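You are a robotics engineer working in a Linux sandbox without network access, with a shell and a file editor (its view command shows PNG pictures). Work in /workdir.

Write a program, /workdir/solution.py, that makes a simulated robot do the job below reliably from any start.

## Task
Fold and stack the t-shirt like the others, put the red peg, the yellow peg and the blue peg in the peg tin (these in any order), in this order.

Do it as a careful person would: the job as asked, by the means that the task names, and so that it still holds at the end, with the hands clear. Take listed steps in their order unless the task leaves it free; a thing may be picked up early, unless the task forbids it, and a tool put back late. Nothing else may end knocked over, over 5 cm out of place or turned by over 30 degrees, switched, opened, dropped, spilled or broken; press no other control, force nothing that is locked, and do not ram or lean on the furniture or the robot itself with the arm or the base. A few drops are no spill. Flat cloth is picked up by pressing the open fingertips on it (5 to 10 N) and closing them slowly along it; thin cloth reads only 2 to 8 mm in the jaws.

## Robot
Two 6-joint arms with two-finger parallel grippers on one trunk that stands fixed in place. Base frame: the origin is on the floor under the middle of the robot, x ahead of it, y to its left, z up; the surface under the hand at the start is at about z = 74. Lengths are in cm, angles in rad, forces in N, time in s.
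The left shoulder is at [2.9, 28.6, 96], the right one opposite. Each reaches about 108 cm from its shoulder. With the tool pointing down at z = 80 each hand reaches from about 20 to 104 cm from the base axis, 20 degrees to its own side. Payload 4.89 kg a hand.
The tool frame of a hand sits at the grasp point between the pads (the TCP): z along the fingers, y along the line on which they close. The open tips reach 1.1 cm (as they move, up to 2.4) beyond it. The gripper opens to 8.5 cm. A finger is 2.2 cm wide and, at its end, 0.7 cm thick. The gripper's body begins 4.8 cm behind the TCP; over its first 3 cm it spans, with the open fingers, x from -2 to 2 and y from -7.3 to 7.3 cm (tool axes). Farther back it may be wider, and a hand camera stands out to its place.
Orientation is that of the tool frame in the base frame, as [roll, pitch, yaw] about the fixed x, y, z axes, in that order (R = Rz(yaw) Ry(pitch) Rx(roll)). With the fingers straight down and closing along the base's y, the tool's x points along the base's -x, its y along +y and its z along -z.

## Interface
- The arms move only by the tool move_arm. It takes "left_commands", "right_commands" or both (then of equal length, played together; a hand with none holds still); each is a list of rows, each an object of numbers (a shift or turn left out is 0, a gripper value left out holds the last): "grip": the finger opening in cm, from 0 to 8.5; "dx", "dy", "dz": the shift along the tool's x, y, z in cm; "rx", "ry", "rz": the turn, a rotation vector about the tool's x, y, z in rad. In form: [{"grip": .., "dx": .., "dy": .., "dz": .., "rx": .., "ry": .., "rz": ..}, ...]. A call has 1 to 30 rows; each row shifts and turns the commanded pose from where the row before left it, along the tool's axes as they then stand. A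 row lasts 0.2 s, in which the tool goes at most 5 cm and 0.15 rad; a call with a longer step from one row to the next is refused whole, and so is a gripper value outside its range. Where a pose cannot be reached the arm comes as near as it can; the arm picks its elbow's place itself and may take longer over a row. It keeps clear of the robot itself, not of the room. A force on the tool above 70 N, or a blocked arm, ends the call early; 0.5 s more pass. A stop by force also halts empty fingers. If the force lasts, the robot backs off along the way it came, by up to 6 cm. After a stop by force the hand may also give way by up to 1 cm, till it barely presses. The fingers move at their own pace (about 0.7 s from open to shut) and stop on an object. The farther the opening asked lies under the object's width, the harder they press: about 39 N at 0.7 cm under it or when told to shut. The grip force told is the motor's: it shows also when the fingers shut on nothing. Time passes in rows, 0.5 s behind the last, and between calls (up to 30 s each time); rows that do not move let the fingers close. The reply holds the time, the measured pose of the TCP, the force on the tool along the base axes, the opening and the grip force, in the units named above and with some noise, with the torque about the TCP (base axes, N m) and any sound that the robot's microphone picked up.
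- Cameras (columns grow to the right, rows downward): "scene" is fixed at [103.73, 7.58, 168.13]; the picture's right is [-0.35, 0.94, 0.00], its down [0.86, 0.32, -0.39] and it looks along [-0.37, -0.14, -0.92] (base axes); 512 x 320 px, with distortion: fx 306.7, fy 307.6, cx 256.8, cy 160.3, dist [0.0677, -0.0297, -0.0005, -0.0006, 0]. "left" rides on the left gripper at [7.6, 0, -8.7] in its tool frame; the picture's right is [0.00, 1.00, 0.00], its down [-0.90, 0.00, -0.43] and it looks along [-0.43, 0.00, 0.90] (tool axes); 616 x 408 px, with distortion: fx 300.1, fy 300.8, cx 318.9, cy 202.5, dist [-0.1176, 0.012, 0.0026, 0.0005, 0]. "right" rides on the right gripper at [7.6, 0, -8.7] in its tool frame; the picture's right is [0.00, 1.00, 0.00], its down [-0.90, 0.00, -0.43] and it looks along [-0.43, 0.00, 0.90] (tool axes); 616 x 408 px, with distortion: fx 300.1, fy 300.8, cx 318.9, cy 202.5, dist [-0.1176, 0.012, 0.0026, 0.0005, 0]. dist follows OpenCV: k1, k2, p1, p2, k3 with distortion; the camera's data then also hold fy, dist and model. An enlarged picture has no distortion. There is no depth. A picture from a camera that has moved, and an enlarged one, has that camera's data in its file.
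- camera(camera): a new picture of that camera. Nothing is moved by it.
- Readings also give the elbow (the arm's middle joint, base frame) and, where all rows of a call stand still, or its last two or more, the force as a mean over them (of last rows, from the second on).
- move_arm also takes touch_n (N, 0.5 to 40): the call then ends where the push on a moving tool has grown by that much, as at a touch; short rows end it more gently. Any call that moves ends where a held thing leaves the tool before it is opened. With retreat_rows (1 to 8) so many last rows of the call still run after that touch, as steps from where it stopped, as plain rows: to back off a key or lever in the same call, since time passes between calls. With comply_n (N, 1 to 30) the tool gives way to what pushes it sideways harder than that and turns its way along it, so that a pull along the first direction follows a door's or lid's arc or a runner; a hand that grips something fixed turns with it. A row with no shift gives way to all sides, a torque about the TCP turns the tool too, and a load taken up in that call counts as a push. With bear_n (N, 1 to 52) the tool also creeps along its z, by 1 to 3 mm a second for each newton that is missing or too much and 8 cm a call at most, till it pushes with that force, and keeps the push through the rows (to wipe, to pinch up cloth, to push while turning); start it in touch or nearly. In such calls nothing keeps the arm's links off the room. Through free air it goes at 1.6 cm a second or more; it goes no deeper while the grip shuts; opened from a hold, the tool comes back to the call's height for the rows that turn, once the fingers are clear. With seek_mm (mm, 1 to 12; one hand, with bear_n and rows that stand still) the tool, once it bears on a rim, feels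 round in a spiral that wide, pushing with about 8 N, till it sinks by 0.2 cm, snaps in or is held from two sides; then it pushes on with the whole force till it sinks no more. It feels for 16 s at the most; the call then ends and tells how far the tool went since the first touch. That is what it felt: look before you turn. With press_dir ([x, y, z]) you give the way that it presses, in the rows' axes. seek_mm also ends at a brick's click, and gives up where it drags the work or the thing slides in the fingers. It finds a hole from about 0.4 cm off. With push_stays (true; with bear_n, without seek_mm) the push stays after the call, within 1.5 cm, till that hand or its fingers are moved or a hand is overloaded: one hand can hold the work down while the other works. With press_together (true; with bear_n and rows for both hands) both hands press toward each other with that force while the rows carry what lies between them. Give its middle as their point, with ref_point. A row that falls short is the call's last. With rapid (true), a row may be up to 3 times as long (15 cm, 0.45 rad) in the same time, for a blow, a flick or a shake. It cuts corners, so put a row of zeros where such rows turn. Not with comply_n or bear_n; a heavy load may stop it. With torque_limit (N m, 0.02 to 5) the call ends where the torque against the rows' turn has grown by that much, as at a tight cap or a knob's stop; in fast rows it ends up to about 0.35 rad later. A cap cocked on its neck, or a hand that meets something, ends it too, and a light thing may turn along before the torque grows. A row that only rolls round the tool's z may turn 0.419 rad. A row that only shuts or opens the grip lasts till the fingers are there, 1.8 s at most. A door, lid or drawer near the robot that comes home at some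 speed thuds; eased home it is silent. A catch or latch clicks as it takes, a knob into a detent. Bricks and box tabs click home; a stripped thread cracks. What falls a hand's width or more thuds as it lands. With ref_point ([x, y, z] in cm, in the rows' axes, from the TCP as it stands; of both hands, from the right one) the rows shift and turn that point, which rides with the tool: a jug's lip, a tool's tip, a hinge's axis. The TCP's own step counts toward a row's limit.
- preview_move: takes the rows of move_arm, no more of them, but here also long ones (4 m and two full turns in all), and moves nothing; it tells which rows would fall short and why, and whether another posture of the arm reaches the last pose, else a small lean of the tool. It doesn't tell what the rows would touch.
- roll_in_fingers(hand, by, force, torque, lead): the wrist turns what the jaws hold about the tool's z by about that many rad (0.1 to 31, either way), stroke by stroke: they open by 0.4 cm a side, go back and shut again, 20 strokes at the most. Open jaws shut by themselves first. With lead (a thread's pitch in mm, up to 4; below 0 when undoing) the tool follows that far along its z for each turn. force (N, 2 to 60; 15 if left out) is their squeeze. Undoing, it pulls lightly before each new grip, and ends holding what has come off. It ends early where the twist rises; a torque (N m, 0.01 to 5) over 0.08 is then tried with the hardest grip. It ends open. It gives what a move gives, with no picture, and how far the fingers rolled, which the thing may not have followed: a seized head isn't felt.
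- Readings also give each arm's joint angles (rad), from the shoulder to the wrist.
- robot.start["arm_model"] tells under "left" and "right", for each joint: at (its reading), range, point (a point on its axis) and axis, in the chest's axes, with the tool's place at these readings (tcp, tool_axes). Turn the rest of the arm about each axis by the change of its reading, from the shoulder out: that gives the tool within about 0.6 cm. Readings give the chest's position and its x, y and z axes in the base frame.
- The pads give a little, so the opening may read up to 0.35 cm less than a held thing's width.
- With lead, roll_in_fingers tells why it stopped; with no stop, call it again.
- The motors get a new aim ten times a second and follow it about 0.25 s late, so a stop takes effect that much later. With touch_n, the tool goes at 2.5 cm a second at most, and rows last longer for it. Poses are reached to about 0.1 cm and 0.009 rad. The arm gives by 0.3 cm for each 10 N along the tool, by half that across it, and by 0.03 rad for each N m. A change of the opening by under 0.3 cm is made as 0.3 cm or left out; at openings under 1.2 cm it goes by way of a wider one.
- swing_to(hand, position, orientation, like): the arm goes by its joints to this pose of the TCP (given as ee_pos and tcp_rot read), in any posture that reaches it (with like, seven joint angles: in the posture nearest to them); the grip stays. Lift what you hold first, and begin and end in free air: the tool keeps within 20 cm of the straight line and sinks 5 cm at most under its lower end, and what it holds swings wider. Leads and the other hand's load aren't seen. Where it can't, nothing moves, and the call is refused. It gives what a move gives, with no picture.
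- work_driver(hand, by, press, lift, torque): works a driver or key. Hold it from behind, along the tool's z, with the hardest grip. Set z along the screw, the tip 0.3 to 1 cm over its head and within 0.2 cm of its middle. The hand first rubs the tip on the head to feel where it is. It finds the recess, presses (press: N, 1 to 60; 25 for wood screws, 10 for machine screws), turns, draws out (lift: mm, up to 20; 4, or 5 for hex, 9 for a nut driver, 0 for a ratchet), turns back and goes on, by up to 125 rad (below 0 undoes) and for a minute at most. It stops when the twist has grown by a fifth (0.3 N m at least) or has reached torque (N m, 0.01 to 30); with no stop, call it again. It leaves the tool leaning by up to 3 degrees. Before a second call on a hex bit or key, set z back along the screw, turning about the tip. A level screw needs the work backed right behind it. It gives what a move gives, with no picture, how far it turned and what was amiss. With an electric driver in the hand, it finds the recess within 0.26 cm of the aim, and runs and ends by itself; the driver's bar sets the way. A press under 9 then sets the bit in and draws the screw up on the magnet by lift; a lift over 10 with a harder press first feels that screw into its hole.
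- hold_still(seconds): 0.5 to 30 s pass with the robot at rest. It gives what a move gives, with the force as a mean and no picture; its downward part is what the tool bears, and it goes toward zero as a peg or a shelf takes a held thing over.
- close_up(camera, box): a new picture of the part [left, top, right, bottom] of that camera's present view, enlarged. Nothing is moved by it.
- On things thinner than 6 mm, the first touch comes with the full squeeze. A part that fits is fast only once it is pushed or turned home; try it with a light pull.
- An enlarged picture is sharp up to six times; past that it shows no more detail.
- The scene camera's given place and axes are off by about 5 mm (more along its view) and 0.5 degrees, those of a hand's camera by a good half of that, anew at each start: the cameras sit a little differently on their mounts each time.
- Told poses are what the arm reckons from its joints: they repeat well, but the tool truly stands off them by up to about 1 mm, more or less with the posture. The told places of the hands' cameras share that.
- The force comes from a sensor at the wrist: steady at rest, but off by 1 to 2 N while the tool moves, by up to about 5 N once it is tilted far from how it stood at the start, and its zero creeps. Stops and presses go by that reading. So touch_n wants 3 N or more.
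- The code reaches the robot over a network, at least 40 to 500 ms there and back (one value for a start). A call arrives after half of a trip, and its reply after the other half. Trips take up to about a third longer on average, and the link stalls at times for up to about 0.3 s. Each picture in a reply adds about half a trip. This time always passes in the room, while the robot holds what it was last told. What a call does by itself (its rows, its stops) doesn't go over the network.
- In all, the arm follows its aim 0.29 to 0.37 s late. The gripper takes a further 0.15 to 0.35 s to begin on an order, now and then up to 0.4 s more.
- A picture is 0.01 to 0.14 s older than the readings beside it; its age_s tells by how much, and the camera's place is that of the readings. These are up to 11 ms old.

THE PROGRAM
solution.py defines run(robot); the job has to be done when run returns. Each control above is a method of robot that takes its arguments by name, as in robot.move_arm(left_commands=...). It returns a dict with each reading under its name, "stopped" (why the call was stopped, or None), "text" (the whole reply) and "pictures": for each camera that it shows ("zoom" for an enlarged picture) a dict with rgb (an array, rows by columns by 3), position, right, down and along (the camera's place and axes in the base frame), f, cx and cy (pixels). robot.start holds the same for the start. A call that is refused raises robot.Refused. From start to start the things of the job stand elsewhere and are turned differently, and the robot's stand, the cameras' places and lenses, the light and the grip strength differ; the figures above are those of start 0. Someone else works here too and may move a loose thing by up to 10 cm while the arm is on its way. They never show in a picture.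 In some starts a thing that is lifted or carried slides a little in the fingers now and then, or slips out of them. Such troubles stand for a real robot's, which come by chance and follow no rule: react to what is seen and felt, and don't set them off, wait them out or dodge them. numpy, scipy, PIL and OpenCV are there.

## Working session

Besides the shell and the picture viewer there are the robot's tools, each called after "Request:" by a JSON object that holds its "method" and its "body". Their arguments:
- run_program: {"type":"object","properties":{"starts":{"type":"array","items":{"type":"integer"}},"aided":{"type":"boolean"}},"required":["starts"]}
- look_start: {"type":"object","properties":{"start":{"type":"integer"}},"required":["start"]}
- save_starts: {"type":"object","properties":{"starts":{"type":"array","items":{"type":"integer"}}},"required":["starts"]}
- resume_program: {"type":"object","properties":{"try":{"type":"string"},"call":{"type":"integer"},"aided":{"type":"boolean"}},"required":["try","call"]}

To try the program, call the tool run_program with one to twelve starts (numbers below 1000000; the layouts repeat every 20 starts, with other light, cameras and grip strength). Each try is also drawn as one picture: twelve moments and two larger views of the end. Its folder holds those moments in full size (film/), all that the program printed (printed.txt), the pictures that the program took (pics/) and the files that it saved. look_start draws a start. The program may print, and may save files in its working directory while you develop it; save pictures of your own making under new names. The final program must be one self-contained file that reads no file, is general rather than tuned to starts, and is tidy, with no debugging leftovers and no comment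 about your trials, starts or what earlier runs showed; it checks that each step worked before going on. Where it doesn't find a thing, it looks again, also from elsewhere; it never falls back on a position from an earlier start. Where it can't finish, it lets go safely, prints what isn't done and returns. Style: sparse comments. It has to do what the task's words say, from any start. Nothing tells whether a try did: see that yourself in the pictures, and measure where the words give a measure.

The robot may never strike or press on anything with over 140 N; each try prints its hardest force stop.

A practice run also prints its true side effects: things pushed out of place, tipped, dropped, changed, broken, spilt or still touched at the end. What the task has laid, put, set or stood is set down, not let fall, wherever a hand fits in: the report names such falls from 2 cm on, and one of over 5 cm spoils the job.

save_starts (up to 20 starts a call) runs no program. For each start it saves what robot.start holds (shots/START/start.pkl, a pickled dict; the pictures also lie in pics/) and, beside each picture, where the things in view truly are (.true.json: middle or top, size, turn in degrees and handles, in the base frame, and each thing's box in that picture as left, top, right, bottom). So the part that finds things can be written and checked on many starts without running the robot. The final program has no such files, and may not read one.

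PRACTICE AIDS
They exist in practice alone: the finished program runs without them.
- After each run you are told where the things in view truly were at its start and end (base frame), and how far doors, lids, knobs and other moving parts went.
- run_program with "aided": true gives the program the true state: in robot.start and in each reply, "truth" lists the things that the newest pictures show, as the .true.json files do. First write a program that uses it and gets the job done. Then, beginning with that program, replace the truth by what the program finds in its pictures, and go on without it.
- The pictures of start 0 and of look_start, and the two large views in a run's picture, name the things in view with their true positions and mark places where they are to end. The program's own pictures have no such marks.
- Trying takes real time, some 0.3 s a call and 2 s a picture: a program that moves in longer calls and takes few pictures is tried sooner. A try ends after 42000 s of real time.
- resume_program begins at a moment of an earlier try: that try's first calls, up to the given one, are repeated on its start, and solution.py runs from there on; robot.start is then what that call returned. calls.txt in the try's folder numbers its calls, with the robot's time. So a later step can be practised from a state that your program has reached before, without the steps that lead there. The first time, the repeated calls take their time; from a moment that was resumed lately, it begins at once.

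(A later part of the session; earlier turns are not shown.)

```bash
mkdir -p /workdir/dev; cd /workdir; cat > dev/base.py <<'EOF'
import math
import time
import numpy as np
import cv2
from scipy.spatial.transform import Rotation as Rot

HANDS = ("left", "right")
DOWN = np.diag([-1.0, 1.0, -1.0])


def rz(a):
    return Rot.from_euler("z", a).as_matrix()


def ry(a):
    return Rot.from_euler("y", a).as_matrix()


def rx(a):
    return Rot.from_euler("x", a).as_matrix()


def down(yaw=0.0, lean=0.0):
    return rz(yaw) @ ry(lean) @ DOWN


class Cam:
    def __init__(self, p):
        self.rgb = p.get("rgb")
        self.pos = np.array(p["position"], float)
        self.R = np.array([p["right"], p["down"], p["along"]], float)
        self.K = np.array([[p["f"], 0, p["cx"]], [0, p.get("fy", p["f"]), p["cy"]], [0, 0, 1]], float)
        d = p.get("dist")
        self.dist = np.zeros(5) if d is None else np.array(d, float)

    def project(self, P):
        q = (np.asarray(P, float).reshape(-1, 3) - self.pos) @ self.R.T
        z = np.maximum(q[:, 2], 1e-3)
        x, y = q[:, 0] / z, q[:, 1] / z
        r2 = x * x + y * y
        k1, k2, p1, p2, k3 = self.dist
        g = 1 + r2 * (k1 + r2 * (k2 + r2 * k3))
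        u = x * g + 2 * p1 * x * y + p2 * (r2 + 2 * x * x)
        v = y * g + p1 * (r2 + 2 * y * y) + 2 * p2 * x * y
        uv = np.stack([u * self.K[0, 0] + self.K[0, 2], v * self.K[1, 1] + self.K[1, 2]], 1)
        uv[(q[:, 2] < 1e-3) | (r2 > 2.6)] = -1e4
        return uv

    def rays(self, uv):
        n = cv2.undistortPointsIter(np.asarray(uv, float).reshape(-1, 1, 2), self.K, self.dist, None, None,
                                    (3, 20, 1e-6)).reshape(-1, 2)
        d = np.c_[n, np.ones(len(n))] @ self.R
        return d / np.linalg.norm(d, axis=1, keepdims=True)

    def on_plane(self, uv, z):
        d = self.rays(uv)
        return self.pos + d * ((z - self.pos[2]) / d[:, 2])[:, None]


class Bot:
    def __init__(self, robot):
        self.r = robot
        self.last = robot.start
        self.cmd = {h: self.pose(h) for h in HANDS}
        self.truth = robot.start.get("truth")

    def pose(self, h):
        return (np.array(self.last[h + "_ee_pos"], float),
                Rot.from_euler("xyz", self.last[h + "_tcp_rot"]).as_matrix())

    def pos(self, h):
        return self.pose(h)[0]

    def gap(self, h):
        return self.last[h + "_finger_gap"]

    def force(self, h):
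        return np.array(self.last[h + "_ft_force"], float)

    def took(self, rep):
        if "left_ee_pos" in rep:
            self.last = rep
        if rep.get("truth"):
            self.truth = rep["truth"]
        return rep

    def rows(self, start, poses, grips):
        p, R = start
        out = []
        for (q, S), g in zip(poses, grips):
            d, w = R.T @ (q - p), Rot.from_matrix(R.T @ S).as_rotvec()
            row = dict(zip(("dx", "dy", "dz", "rx", "ry", "rz"), map(float, np.r_[d, w])))
            if g is not None:
                row["grip"] = float(g)
            out.append(row)
            p, R = q, S
        return out

    def play(self, paths, grips=None, **kw):
        n = len(next(iter(paths.values())))
        rep = None
        for i in range(0, n, 30):
            args = {}
            for h, path in paths.items():
                g = (grips or {}).get(h)
                g = list(g) if isinstance(g, (list, np.ndarray)) else [g] * n
                args[h + "_commands"] = self.rows(self.cmd[h], path[i:i + 30], g[i:i + 30])
            t = time.time()
            rep = self.took(self.r.move_arm(**args, **kw))
            for h, path in paths.items():
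                self.cmd[h] = self.pose(h)
            print(f"  t={rep['clock']:.1f} real={time.time()-t:.1f} n={len(path[i:i+30])} stop={rep['stopped']}", *[
                f"{h[0]}:{self.pos(h)} e={np.linalg.norm(self.pos(h)-paths[h][i:i+30][-1][0]):.2f} gap={self.gap(h)} F={self.force(h)}" for h in paths], list(rep.get("pictures", {})))
            if rep["stopped"]:
                break
        return rep

    def go(self, step=4.5, grip=None, n_min=1, **kw):
        """kw: left/right = list of (position, rotation) waypoints."""
        ways = {h: kw.pop(h) for h in HANDS if h in kw}
        ways = {h: [w] if isinstance(w, tuple) else list(w) for h, w in ways.items()}
        cur = {h: self.cmd[h] for h in ways}
        paths = {h: [] for h in ways}
        for k in range(max(map(len, ways.values()))):
            to = {}
            for h, w in ways.items():
                p, R = w[min(k, len(w) - 1)]
                to[h] = (cur[h][0] if p is None else np.array(p, float), cur[h][1] if R is None else R)
            turn = {h: Rot.from_matrix(cur[h][1].T @ to[h][1]).as_rotvec() for h in ways}
            n = max([n_min] + [math.ceil(max(np.linalg.norm(to[h][0] - cur[h][0]) / step,
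                                         np.linalg.norm(turn[h]) / 0.14)) for h in ways])
            for h in ways:
                for i in range(1, n + 1):
                    paths[h].append((cur[h][0] + (to[h][0] - cur[h][0]) * i / n,
                                     cur[h][1] @ Rot.from_rotvec(turn[h] * i / n).as_matrix()))
            cur = to
        grips = grip if isinstance(grip, dict) else {h: grip for h in ways}
        return self.play(paths, grips, **kw)

    def look(self, name):
        t = time.time()
        rep = self.took(self.r.camera(camera=name))
        print(f"  look {name} real={time.time()-t:.1f}")
        return Cam(rep["pictures"][name])

    def zoom(self, name, box):
        rep = self.took(self.r.close_up(camera=name, box=[int(v) for v in box]))
        return Cam(rep["pictures"]["zoom"])

    def thing(self, name):
        th = self.truth["things"] if isinstance(self.truth, dict) else self.truth
        return next((t for t in th if t["name"] == name), None)
EOF
cat > dev/e1.py <<'EOF'

def run(robot):
    b = Bot(robot)
    print(robot.start.get("truth"))
    c = np.array(b.thing("green t-shirt")["centre"])
    rep = b.go(right=([c[0]+3, c[1], 92], down(0, 0.2)))
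    print(rep["text"])
    b.look("right")
    b.zoom("right", [158, 60, 458, 260])
    b.go(right=([c[0]+3, -60, 95], down(0, 0.2)))
    b.look("right")
    print(b.truth)
    b.zoom("scene", [40, 60, 240, 185])
    b.go(right=([c[0], c[1], 90], down(0)))
    rep = b.go(right=([c[0], c[1], 77], down(0)), step=2)
    rep = b.go(right=(None, None), grip=0)
    print(rep["text"])
    b.go(right=([c[0], c[1], 100], down(0)), step=3)
    b.go(right=([60, -15, 128], down(0)), step=3)
    print(b.thing("green t-shirt"))
    b.look("scene")
    print(b.thing("green t-shirt"))
    b.go(left=([55, 32, 100], rx(-1.2) @ down(-math.pi/2)))
    b.look("left")
    print(b.thing("green t-shirt"))
EOF
cat dev/base.py dev/e1.py > solution.py
```

```text
(no output)
```

Request:
{"method": "run_program", "body": {"starts": [0], "aided": true}}

```text
start 0: the program ran to its end; ended at 22 s after 14 calls; force stops 0; side effects: wl tee is still touched; picture: runs/003_start0/film.png
truly, at the start (base frame, cm): green t-shirt middle [72.2, -33.0, 77.0], its own corners (two of the hem, then the upper outer ends) [[68.6, -32.3, 74.1], [68.8, -26.4, 74.2], [67.4, -30.3, 76.3], [75.6, -32.5, 74.1]], the middle of its top edge [74.8, -26.2, 74.3], 21% lying open; red peg middle [75.1, -6.9, 74.8], turned 78.0 degrees; tin top [94.8, -2.8, 74.4], turned -119.0 degrees; yellow peg middle [73.4, 22.4, 74.8], turned 138.0 degrees; blue peg middle [76.9, 2.7, 74.8], turned -19.0 degrees
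truly, at the end (base frame, cm): green t-shirt middle [60.4, -15.0, 123.0], its own corners (two of the hem, then the upper outer ends) [[54.5, -12.6, 120.5], [56.4, -10.8, 121.6], [55.4, -12.6, 125.8], [62.0, -14.8, 114.1]], the middle of its top edge [64.0, -12.2, 121.1], 14% lying open; red peg middle [75.1, -6.9, 74.8], turned 78.0 degrees; tin top [94.8, -2.8, 74.4], turned -119.0 degrees; yellow peg middle [73.4, 22.4, 74.8], turned 138.0 degrees; blue peg middle [76.9, 2.7, 74.8], turned -19.0 degrees
yaw': -88.0, 'tilt': 0, 'foot_top_z': [73.8, 76.2]}]
  t=7.0 real=10.1 n=7 stop=None r:[ 72.3  -33.09  89.87] e=0.19 gap=8.53 F=[0.9 0.  0.3] []
  t=9.0 real=39.1 n=7 stop=None r:[ 72.27 -33.    77.17] e=0.18 gap=8.53 F=[0.4 0.6 4.9] []
  t=12.5 real=222.8 n=1 stop=None r:[ 72.4  -33.06  77.87] e=0.71 gap=1.64 F=[ 0.7  0.6 19.6] []
clock: 12.5
left_ee_pos: [57.64, 16.17, 108.7]
left_tcp_rot: [3.142, 0.0, -3.141]
left_ft_force: [-0.5, -0.2, -0.2]
left_mean force: [-0.41, -0.14, -0.18]
left_ft_torque: [0.03, -0.08, 0.0]
left_finger_gap: 8.53
left_grip_force: 0.0
left_joint angles: [0.229, 0.175, 0.0, 1.524, 1.696, 1.571, 0.229]
left_elbow: [12.99, 39.6, 137.89]
right_ee_pos: [72.4, -33.06, 77.87]
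right_tcp_rot: [-3.136, 0.012, 3.136]
right_ft_force: [0.7, 0.6, 19.6]
right_mean force: [0.53, -0.38, 15.87]
right_ft_torque: [-0.28, 0.11, 0.0]
right_finger_gap: 1.64
right_grip_force: 34.7
right_joint angles: [-0.066, 0.686, 0.0, 1.642, 2.34, 1.576, -0.061]
right_elbow: [32.9, -43.09, 128.9]
right joints allow a turn about the tool's z of: [2.967, -2.967]
chest position: [-0.04, 0.01, 95.99]
chest axes: [[1.0, 0.0, 0.0005], [0.0, 1.0, -0.0002], [-0.0005, 0.0002, 1.0]]
  t=14.9 real=141.8 n=8 stop=None r:[ 72.23 -33.05  99.17] e=0.83 gap=1.52 F=[ 1.3  0.2 -1.1] []
  t=18.3 real=157.6 n=13 stop=None r:[ 60.13 -14.98 127.96] e=0.14 gap=1.52 F=[ 0.7  0.2 -0.6] []
{'name': 'green t-shirt', 'centre': [60.3, -14.9, 123.0], 'corners': [[61.2, -7.0, 119.3], [50.3, -11.3, 120.7], [54.6, -21.1, 122.3], [68.5, -18.9, 123.6]], 'top_z': 129.2, 'own_corners': [[54.5, -12.5, 120.5], [56.4, -10.8, 121.6], [55.3, -12.6, 125.8], [62.0, -14.3, 114.2]], 'lies_open': 0.15, 'neck': [64.0, -12.2, 121.1]}
  look scene real=4.9
{'name': 'green t-shirt', 'centre': [60.3, -15.0, 123.0], 'corners': [[61.2, -7.2, 119.2], [50.2, -11.5, 120.7], [54.6, -21.2, 122.3], [68.5, -19.0, 123.6]], 'top_z': 129.2, 'own_corners': [[54.5, -12.6, 120.5], [56.4, -10.9, 121.5], [55.3, -12.6, 125.7], [62.0, -14.3, 114.2]], 'lies_open': 0.14, 'neck': [64.0, -12.2, 121.1]}
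  t=21.9 real=140.3 n=14 stop=None l:[ 55.06  31.99 100.07] e=0.09 gap=8.53 F=[ 0.2  0.2 -1.9] []
  look left real=4.4
{'name': 'green t-shirt', 'centre': [60.4, -15.0, 123.0], 'corners': [[61.2, -7.2, 119.2], [50.3, -11.4, 120.7], [54.6, -21.1, 122.3], [68.5, -19.0, 123.6]], 'top_z': 129.2, 'own_corners': [[54.5, -12.6, 120.5], [56.4, -10.9, 121.5], [55.3, -12.6, 125.7], [61.9, -14.7, 114.1]], 'lies_open': 0.14, 'neck': [64.0, -12.3, 121.1]}
```

```bash
cd /workdir/runs/003_start0; ls . pics film; cat calls.txt; head -c 2500 printed.txt
```

```text
.:
calls.txt
film
film.png
pics
printed.txt
solution.py

film:
00_0s.png
01_0s.png
02_7s.png
03_7s.png
04_12s.png
05_12s.png
06_18s.png
07_18s.png
08_18s.png
09_18s.png
10_22s.png
11_22s.png

pics:
000_left.json
000_left.png
000_right.json
000_right.png
000_scene.json
000_scene.png
002_right.json
002_right.png
003_zoom.json
003_zoom.png
005_right.json
005_right.png
006_zoom.json
006_zoom.png
015_scene.json
015_scene.png
017_left.json
017_left.png
1 1.7 s move_arm
2 1.7 s camera
3 1.8 s close_up
4 3.9 s move_arm
5 3.9 s camera
6 4.0 s close_up
7 7.0 s move_arm
8 9.0 s move_arm
9 12.5 s move_arm
10 14.9 s move_arm
11 18.3 s move_arm
12 18.4 s camera
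13 21.9 s move_arm
14 21.9 s camera
[{'name': 'green t-shirt', 'centre': [72.2, -33.0, 77.0], 'corners': [[73.6, -20.2, 75.8], [61.5, -31.2, 74.2], [67.2, -41.5, 77.5], [81.0, -37.8, 78.9]], 'top_z': 81.8, 'own_corners': [[68.6, -32.3, 74.1], [68.8, -26.4, 74.2], [67.4, -30.3, 76.3], [75.6, -32.5, 74.1]], 'lies_open': 0.21, 'neck': [74.8, -26.2, 74.3]}, {'name': 'red peg', 'centre': [75.1, -6.9, 74.8], 'size': [8.0, 2.1, 1.6], 'yaw': 78.0, 'tilt': 0, 'foot_top_z': [74.0, 75.6]}, {'name': 'tin', 'top': [94.8, -2.8, 74.4], 'size': [12.4, 10.4], 'yaw': -119.0}, {'name': 'yellow peg', 'centre': [73.4, 22.4, 74.8], 'size': [8.0, 2.1, 1.6], 'yaw': 138.0, 'tilt': 0, 'foot_top_z': [74.0, 75.6]}, {'name': 'blue peg', 'centre': [76.9, 2.7, 74.8], 'size': [8.0, 2.1, 1.6], 'yaw': -19.0, 'tilt': 0, 'foot_top_z': [74.0, 75.6]}]
  t=1.7 real=4.0 n=5 stop=None r:[ 75.24 -33.    92.  ] e=0.04 gap=8.53 F=[-0.2  0.   0.9] []
clock: 1.7
left_ee_pos: [57.67, 16.16, 108.71]
left_tcp_rot: [3.142, 0.0, -3.141]
left_ft_force: [0.0, 0.0, 0.2]
left_ft_torque: [0.0, -0.01, -0.01]
left_finger_gap: 8.53
left_grip_force: 0.1
left_joint angles: [0.23, 0.173, 0.0, 1.524, 1.698, 1.571, 0.229]
left_elbow: [12.99, 39.6, 137.89]
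right_ee_pos: [75.24, -33.0, 92.0]
right_tcp_rot: [3.138, -0.201, -3.14]
right_ft_force: [-0.2, 0.0, 0.9]
right_ft_torque: [-0.03, -0.06, -0.03]
right_finger_gap: 8.53
right_grip_force: 0.1
right_joint angles: [-0.061, 0.663, 0.0, 1.213, 1.676, 1.58, -0.061]
right_elbow: [32.18, -42.89, 129.5]
right joints allow a turn about the tool's z of: [2.967, -2.967]
chest position: [-0.01, -0.0, 95.99]
chest axes: [[1.0, 0.0001, 0.0002], [-0.0001, 1.0, -0.0002], [-0.0002, 0.0002, 1.0]]
  look right real=1.3
  t=3.9 real=6.9 n=7 stop=None r:[ 75.09 -59.99  95.16] e=0.19 gap=8.53 F=[-0.8  0.9  0.8] []
  look right real=1.4
[{'name': 'green t-shirt', 'centre': [72.2, -33.0, 77.0], 'corners': [[73.6, -20.2, 75.8], [61.5, -31.2, 74.2], [67.2, -41.5, 77.5], [81.0, -37.8, 78.9]], 'top_z': 81.8, 'own_corners': [[68.6, -32.3, 74.1], [68.8, -26.4, 74.2], [67.4, -30.3, 76.3], [75.6, -32.5, 74.1]], 'lies_open': 0.21, 'neck': [74.8, -26.2, 74.3]}, {'name': 'red peg', 'centre': [75.1, -6.9, 74.8], 'size': [8.0, 2.1, 1.6], 'yaw': 78.0, 'tilt': 0, 'foot_top_z': [74.0, 75.6]}, {'name': 'tin', 'top': [94.8, -2.8, 74.4], 'size': [12.4, 10.4], 'yaw': -119.0}, {'name': 'yellow peg', 'centre': [73.4, 22.4, 74.8], 'size': [8.0, 2.1, 1.6], 'yaw': 138.0, 'tilt': 0, 'foot_top_z': [74.0, 75.6]}, {'name': 'blue peg', 'centre': [76.9, 2.7, 
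```

View /workdir/runs/003_start0/film.png

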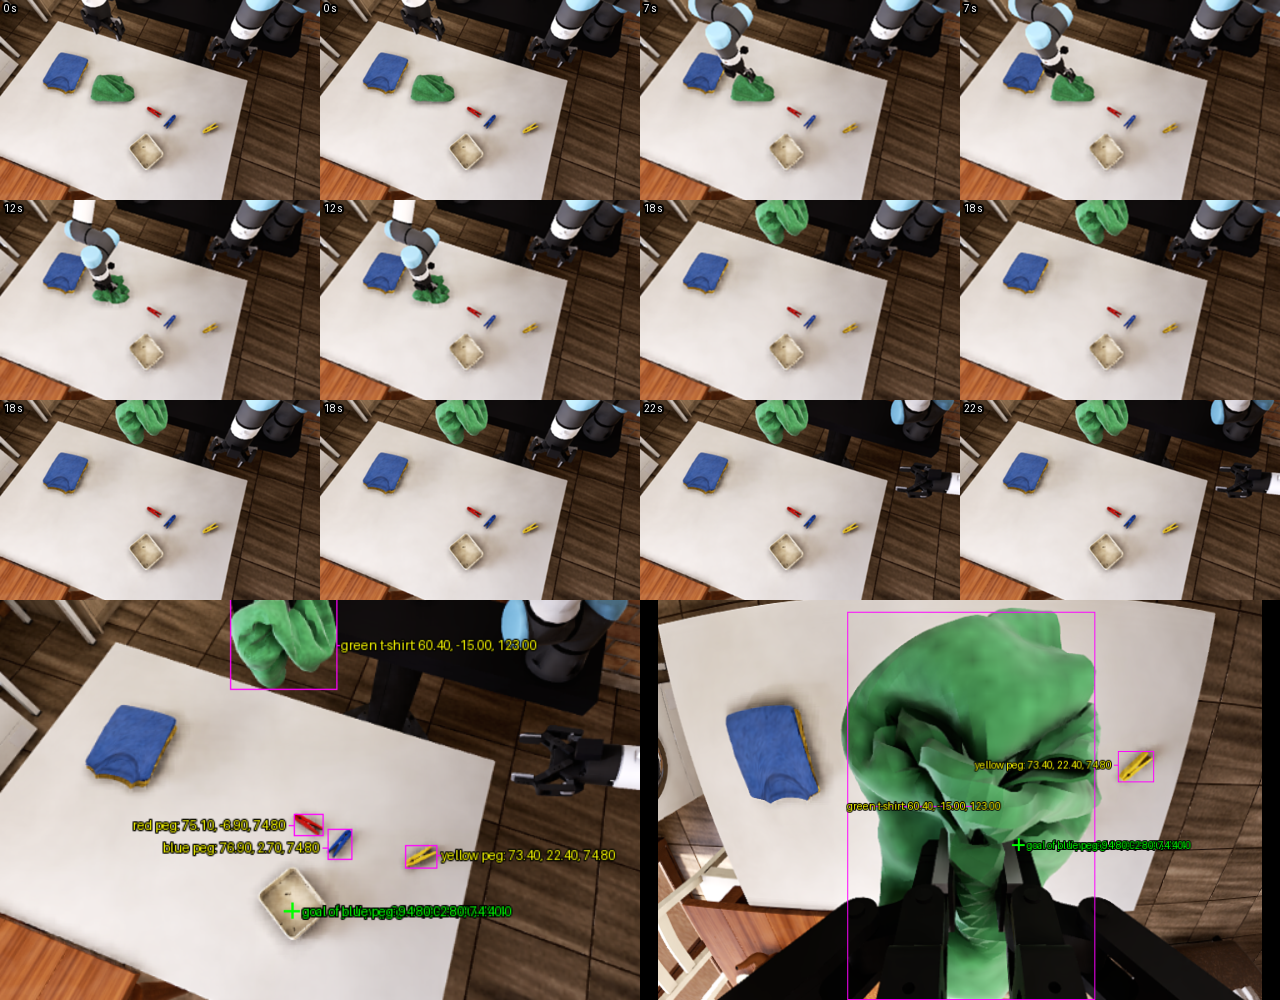

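View /workdir/runs/003_start0/pics/003_zoom.png

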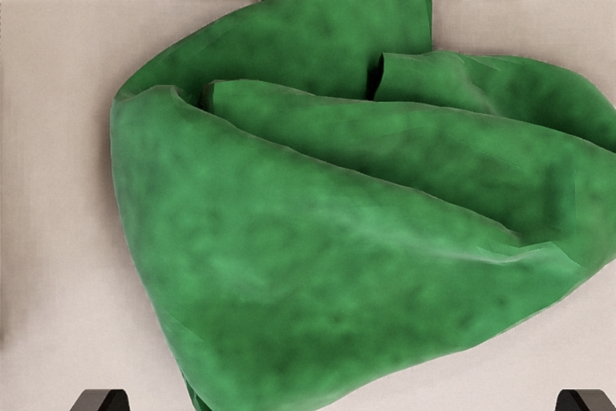

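View /workdir/runs/003_start0/pics/005_right.png

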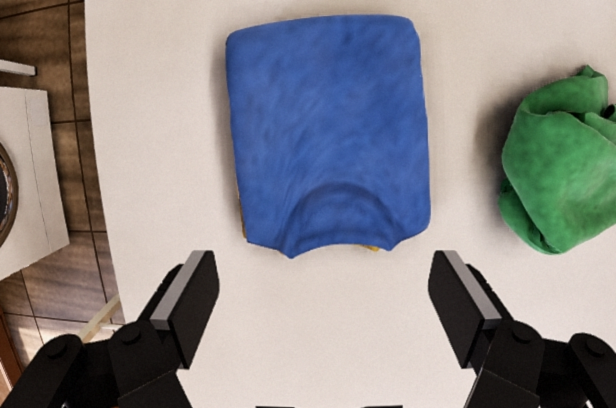

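View /workdir/runs/003_start0/pics/017_left.png

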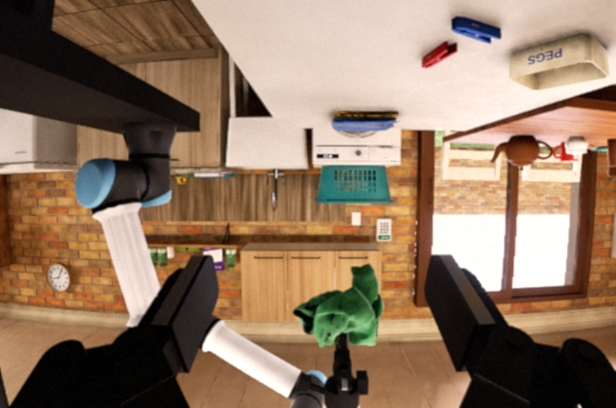

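```bash
which gcc g++ cc clang rustc go tcc as ld make; python3 --version; python3 -c "
import pkgutil
print([m.name for m in pkgutil.iter_modules() if not m.name.startswith('_')][:400])" | tr -d "'" | fold -w 200 | tail -15; lscpu | head -20
```

```text
Python 3.13.15
[solution, cv2, robot_link, abc, antigravity, argparse, ast, asyncio, base64, bdb, bisect, bz2, cProfile, calendar, cmd, code, codecs, codeop, collections, colorsys, compileall, concurrent, configpars
er, contextlib, contextvars, copy, copyreg, csv, ctypes, curses, dataclasses, datetime, dbm, decimal, difflib, dis, doctest, email, encodings, ensurepip, enum, filecmp, fileinput, fnmatch, fractions, 
ftplib, functools, genericpath, getopt, getpass, gettext, glob, graphlib, gzip, hashlib, heapq, hmac, html, http, idlelib, imaplib, importlib, inspect, io, ipaddress, json, keyword, linecache, locale,
 logging, lzma, mailbox, mimetypes, modulefinder, multiprocessing, netrc, ntpath, nturl2path, numbers, opcode, operator, optparse, os, pathlib, pdb, pickle, pickletools, pkgutil, platform, plistlib, p
oplib, posixpath, pprint, profile, pstats, pty, py_compile, pyclbr, pydoc, pydoc_data, queue, quopri, random, re, reprlib, rlcompleter, runpy, sched, secrets, selectors, shelve, shlex, shutil, signal,
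 site, smtplib, socket, socketserver, sqlite3, sre_compile, sre_constants, sre_parse, ssl, stat, statistics, string, stringprep, struct, subprocess, symtable, sysconfig, tabnanny, tarfile, tempfile, t
est, textwrap, this, threading, timeit, tkinter, token, tokenize, tomllib, trace, traceback, tracemalloc, tty, turtle, turtledemo, types, typing, unittest, urllib, uuid, venv, warnings, wave, weakref,
 webbrowser, wsgiref, xml, xmlrpc, zipapp, zipfile, zipimport, zoneinfo, array, binascii, cmath, fcntl, grp, math, mmap, pyexpat, readline, resource, select, syslog, termios, unicodedata, xxlimited, x
xlimited_35, xxsubtype, zlib, OpenGL, PIL, absl, etils, fsspec, glfw, importlib_resources, mujoco, numpy, scipy, typing_extensions, zipp]which: no gcc in (/usr/local/sbin:/usr/local/bin:/usr/sbin:/usr/bin:/sbin:/bin)
which: no g++ in (/usr/local/sbin:/usr/local/bin:/usr/sbin:/usr/bin:/sbin:/bin)
which: no cc in (/usr/local/sbin:/usr/local/bin:/usr/sbin:/usr/bin:/sbin:/bin)
which: no clang in (/usr/local/sbin:/usr/local/bin:/usr/sbin:/usr/bin:/sbin:/bin)
which: no rustc in (/usr/local/sbin:/usr/local/bin:/usr/sbin:/usr/bin:/sbin:/bin)
which: no go in (/usr/local/sbin:/usr/local/bin:/usr/sbin:/usr/bin:/sbin:/bin)
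which: no tcc in (/usr/local/sbin:/usr/local/bin:/usr/sbin:/usr/bin:/sbin:/bin)
which: no as in (/usr/local/sbin:/usr/local/bin:/usr/sbin:/usr/bin:/sbin:/bin)
which: no ld in (/usr/local/sbin:/usr/local/bin:/usr/sbin:/usr/bin:/sbin:/bin)
which: no make in (/usr/local/sbin:/usr/local/bin:/usr/sbin:/usr/bin:/sbin:/bin)
bash: lscpu: command not found
```

```bash
cd /workdir; cat > dev/kin.py <<'EOF'
import pickle, numpy as np
from scipy.spatial.transform import Rotation as Rot
D=pickle.load(open('/workdir/shots/0/start.pkl','rb'))
M=D['arm_model']; CH=np.array([0,0,96.])
IDX=[0,1,3,4,5,6]
def fk(h,q,pts=False):
    m=M[h]; R=np.eye(3); t=np.zeros(3); ax=[]; pt=[]
    for k,i in enumerate(IDX):
        a=np.array(m['axis'][i]); a/=np.linalg.norm(a); p=np.array(m['point'][i])
        ax.append(R@a); pt.append(R@p+t+CH)
        S=Rot.from_rotvec(a*(q[k]-m['at'][i])).as_matrix()
        t=t+R@(p-S@p); R=R@S
    P=R@np.array(m['tcp'])+t+CH; T=R@np.array(m['tool_axes']).T
    return (P,T,np.array(ax),np.array(pt))
def ik(h,p,R,q=None,it=60):
    m=M[h]; q=np.array([m['at'][i] for i in IDX]) if q is None else q.copy()
    rg=np.array([m['range'][i] for i in IDX])
    for _ in range(it):
        P,T,ax,pt=fk(h,q)
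        e=np.r_[p-P,30*Rot.from_matrix(R@T.T).as_rotvec()]
        if np.linalg.norm(e)<0.01: break
        J=np.vstack([np.cross(ax,P-pt).T,30*ax.T])
        dq=J.T@np.linalg.solve(J@J.T+1.0*np.eye(6),e)
        dq*=min(1,0.3/np.abs(dq).max())
        q=np.clip(q+dq,rg[:,0],rg[:,1])
    return q,np.linalg.norm(e)
EOF
cat > /tmp/t.py <<'EOF'
import sys; sys.path.insert(0,'/workdir/dev')
from kin import *; from base import *
for z,lean in [(75,0),(100,0),(120,0),(130,0),(140,0),(140,-0.6),(140,-1.0),(145,-1.57)]:
    print('z',z,'lean',lean,' max x for right hand at y=')
    s=''
    for y in range(-80,61,10):
        ok=[x for x in range(35,125,3) if ik('right',np.array([x,y,z]),down(0,lean),it=30)[1]<0.1]
        s+=f' {y}:{max(ok) if ok else 0}'
    print(s)
EOF
python3 /tmp/t.py
cat > /tmp/t2.py <<'EOF'
import sys,pickle; sys.path.insert(0,'/workdir/dev')
from base import *
ims=[]
for s in range(20):
    d=pickle.load(open(f'/workdir/shots/{s}/start.pkl','rb'))
    c=Cam(d['pictures']['scene'])
    xs=np.arange(135,20,-0.4); ys=np.arange(65,-105,-0.4)
    X,Y=np.meshgrid(xs,ys,indexing='ij')
    uv=c.project(np.c_[X.ravel(),Y.ravel(),np.full(X.size,74)]).reshape(*X.shape,2).astype(np.float32)
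    im=cv2.remap(c.rgb[...,::-1].copy(),uv[...,0],uv[...,1],cv2.INTER_LINEAR)
    for x in range(40,130,20): cv2.line(im,(0,int((135-x)/.4)),(425,int((135-x)/.4)),(0,0,255),1)
    for y in range(-100,61,20): cv2.line(im,(int((65-y)/.4),0),(int((65-y)/.4),300),(0,0,255) if y else (255,0,0),1)
    cv2.putText(im,str(s),(5,25),0,0.9,(0,255,255),2)
    ims.append(im)
cv2.imwrite('/workdir/v/ortho.png',np.vstack([np.hstack(ims[i*4:i*4+4]) for i in range(5)]))
EOF
python3 /tmp/t2.py
```

```text
z 75 lean 0  max x for right hand at y=
 -80:89 -70:92 -60:95 -50:98 -40:98 -30:95 -20:95 -10:92 0:86 10:80 20:74 30:62 40:47 50:0 60:0
z 100 lean 0  max x for right hand at y=
 -80:83 -70:89 -60:89 -50:92 -40:92 -30:92 -20:89 -10:86 0:83 10:74 20:68 30:56 40:35 50:0 60:0
z 120 lean 0  max x for right hand at y=
 -80:71 -70:77 -60:80 -50:80 -40:83 -30:80 -20:77 -10:74 0:68 10:62 20:50 30:0 40:0 50:0 60:0
z 130 lean 0  max x for right hand at y=
 -80:62 -70:68 -60:71 -50:74 -40:74 -30:71 -20:71 -10:65 0:59 10:50 20:35 30:0 40:0 50:0 60:0
z 140 lean 0  max x for right hand at y=
 -80:47 -70:53 -60:59 -50:62 -40:62 -30:59 -20:56 -10:50 0:41 10:0 20:0 30:0 40:0 50:0 60:0
z 140 lean -0.6  max x for right hand at y=
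 -80:71 -70:77 -60:83 -50:83 -40:86 -30:83 -20:80 -10:77 0:71 10:59 20:38 30:0 40:0 50:0 60:0
z 140 lean -1.0  max x for right hand at y=
 -80:86 -70:92 -60:95 -50:98 -40:98 -30:95 -20:95 -10:89 0:83 10:77 20:62 30:35 40:0 50:0 60:0
z 145 lean -1.57  max x for right hand at y=
 -80:92 -70:95 -60:98 -50:101 -40:101 -30:101 -20:98 -10:95 0:89 10:80 20:68 30:41 40:0 50:0 60:0
```

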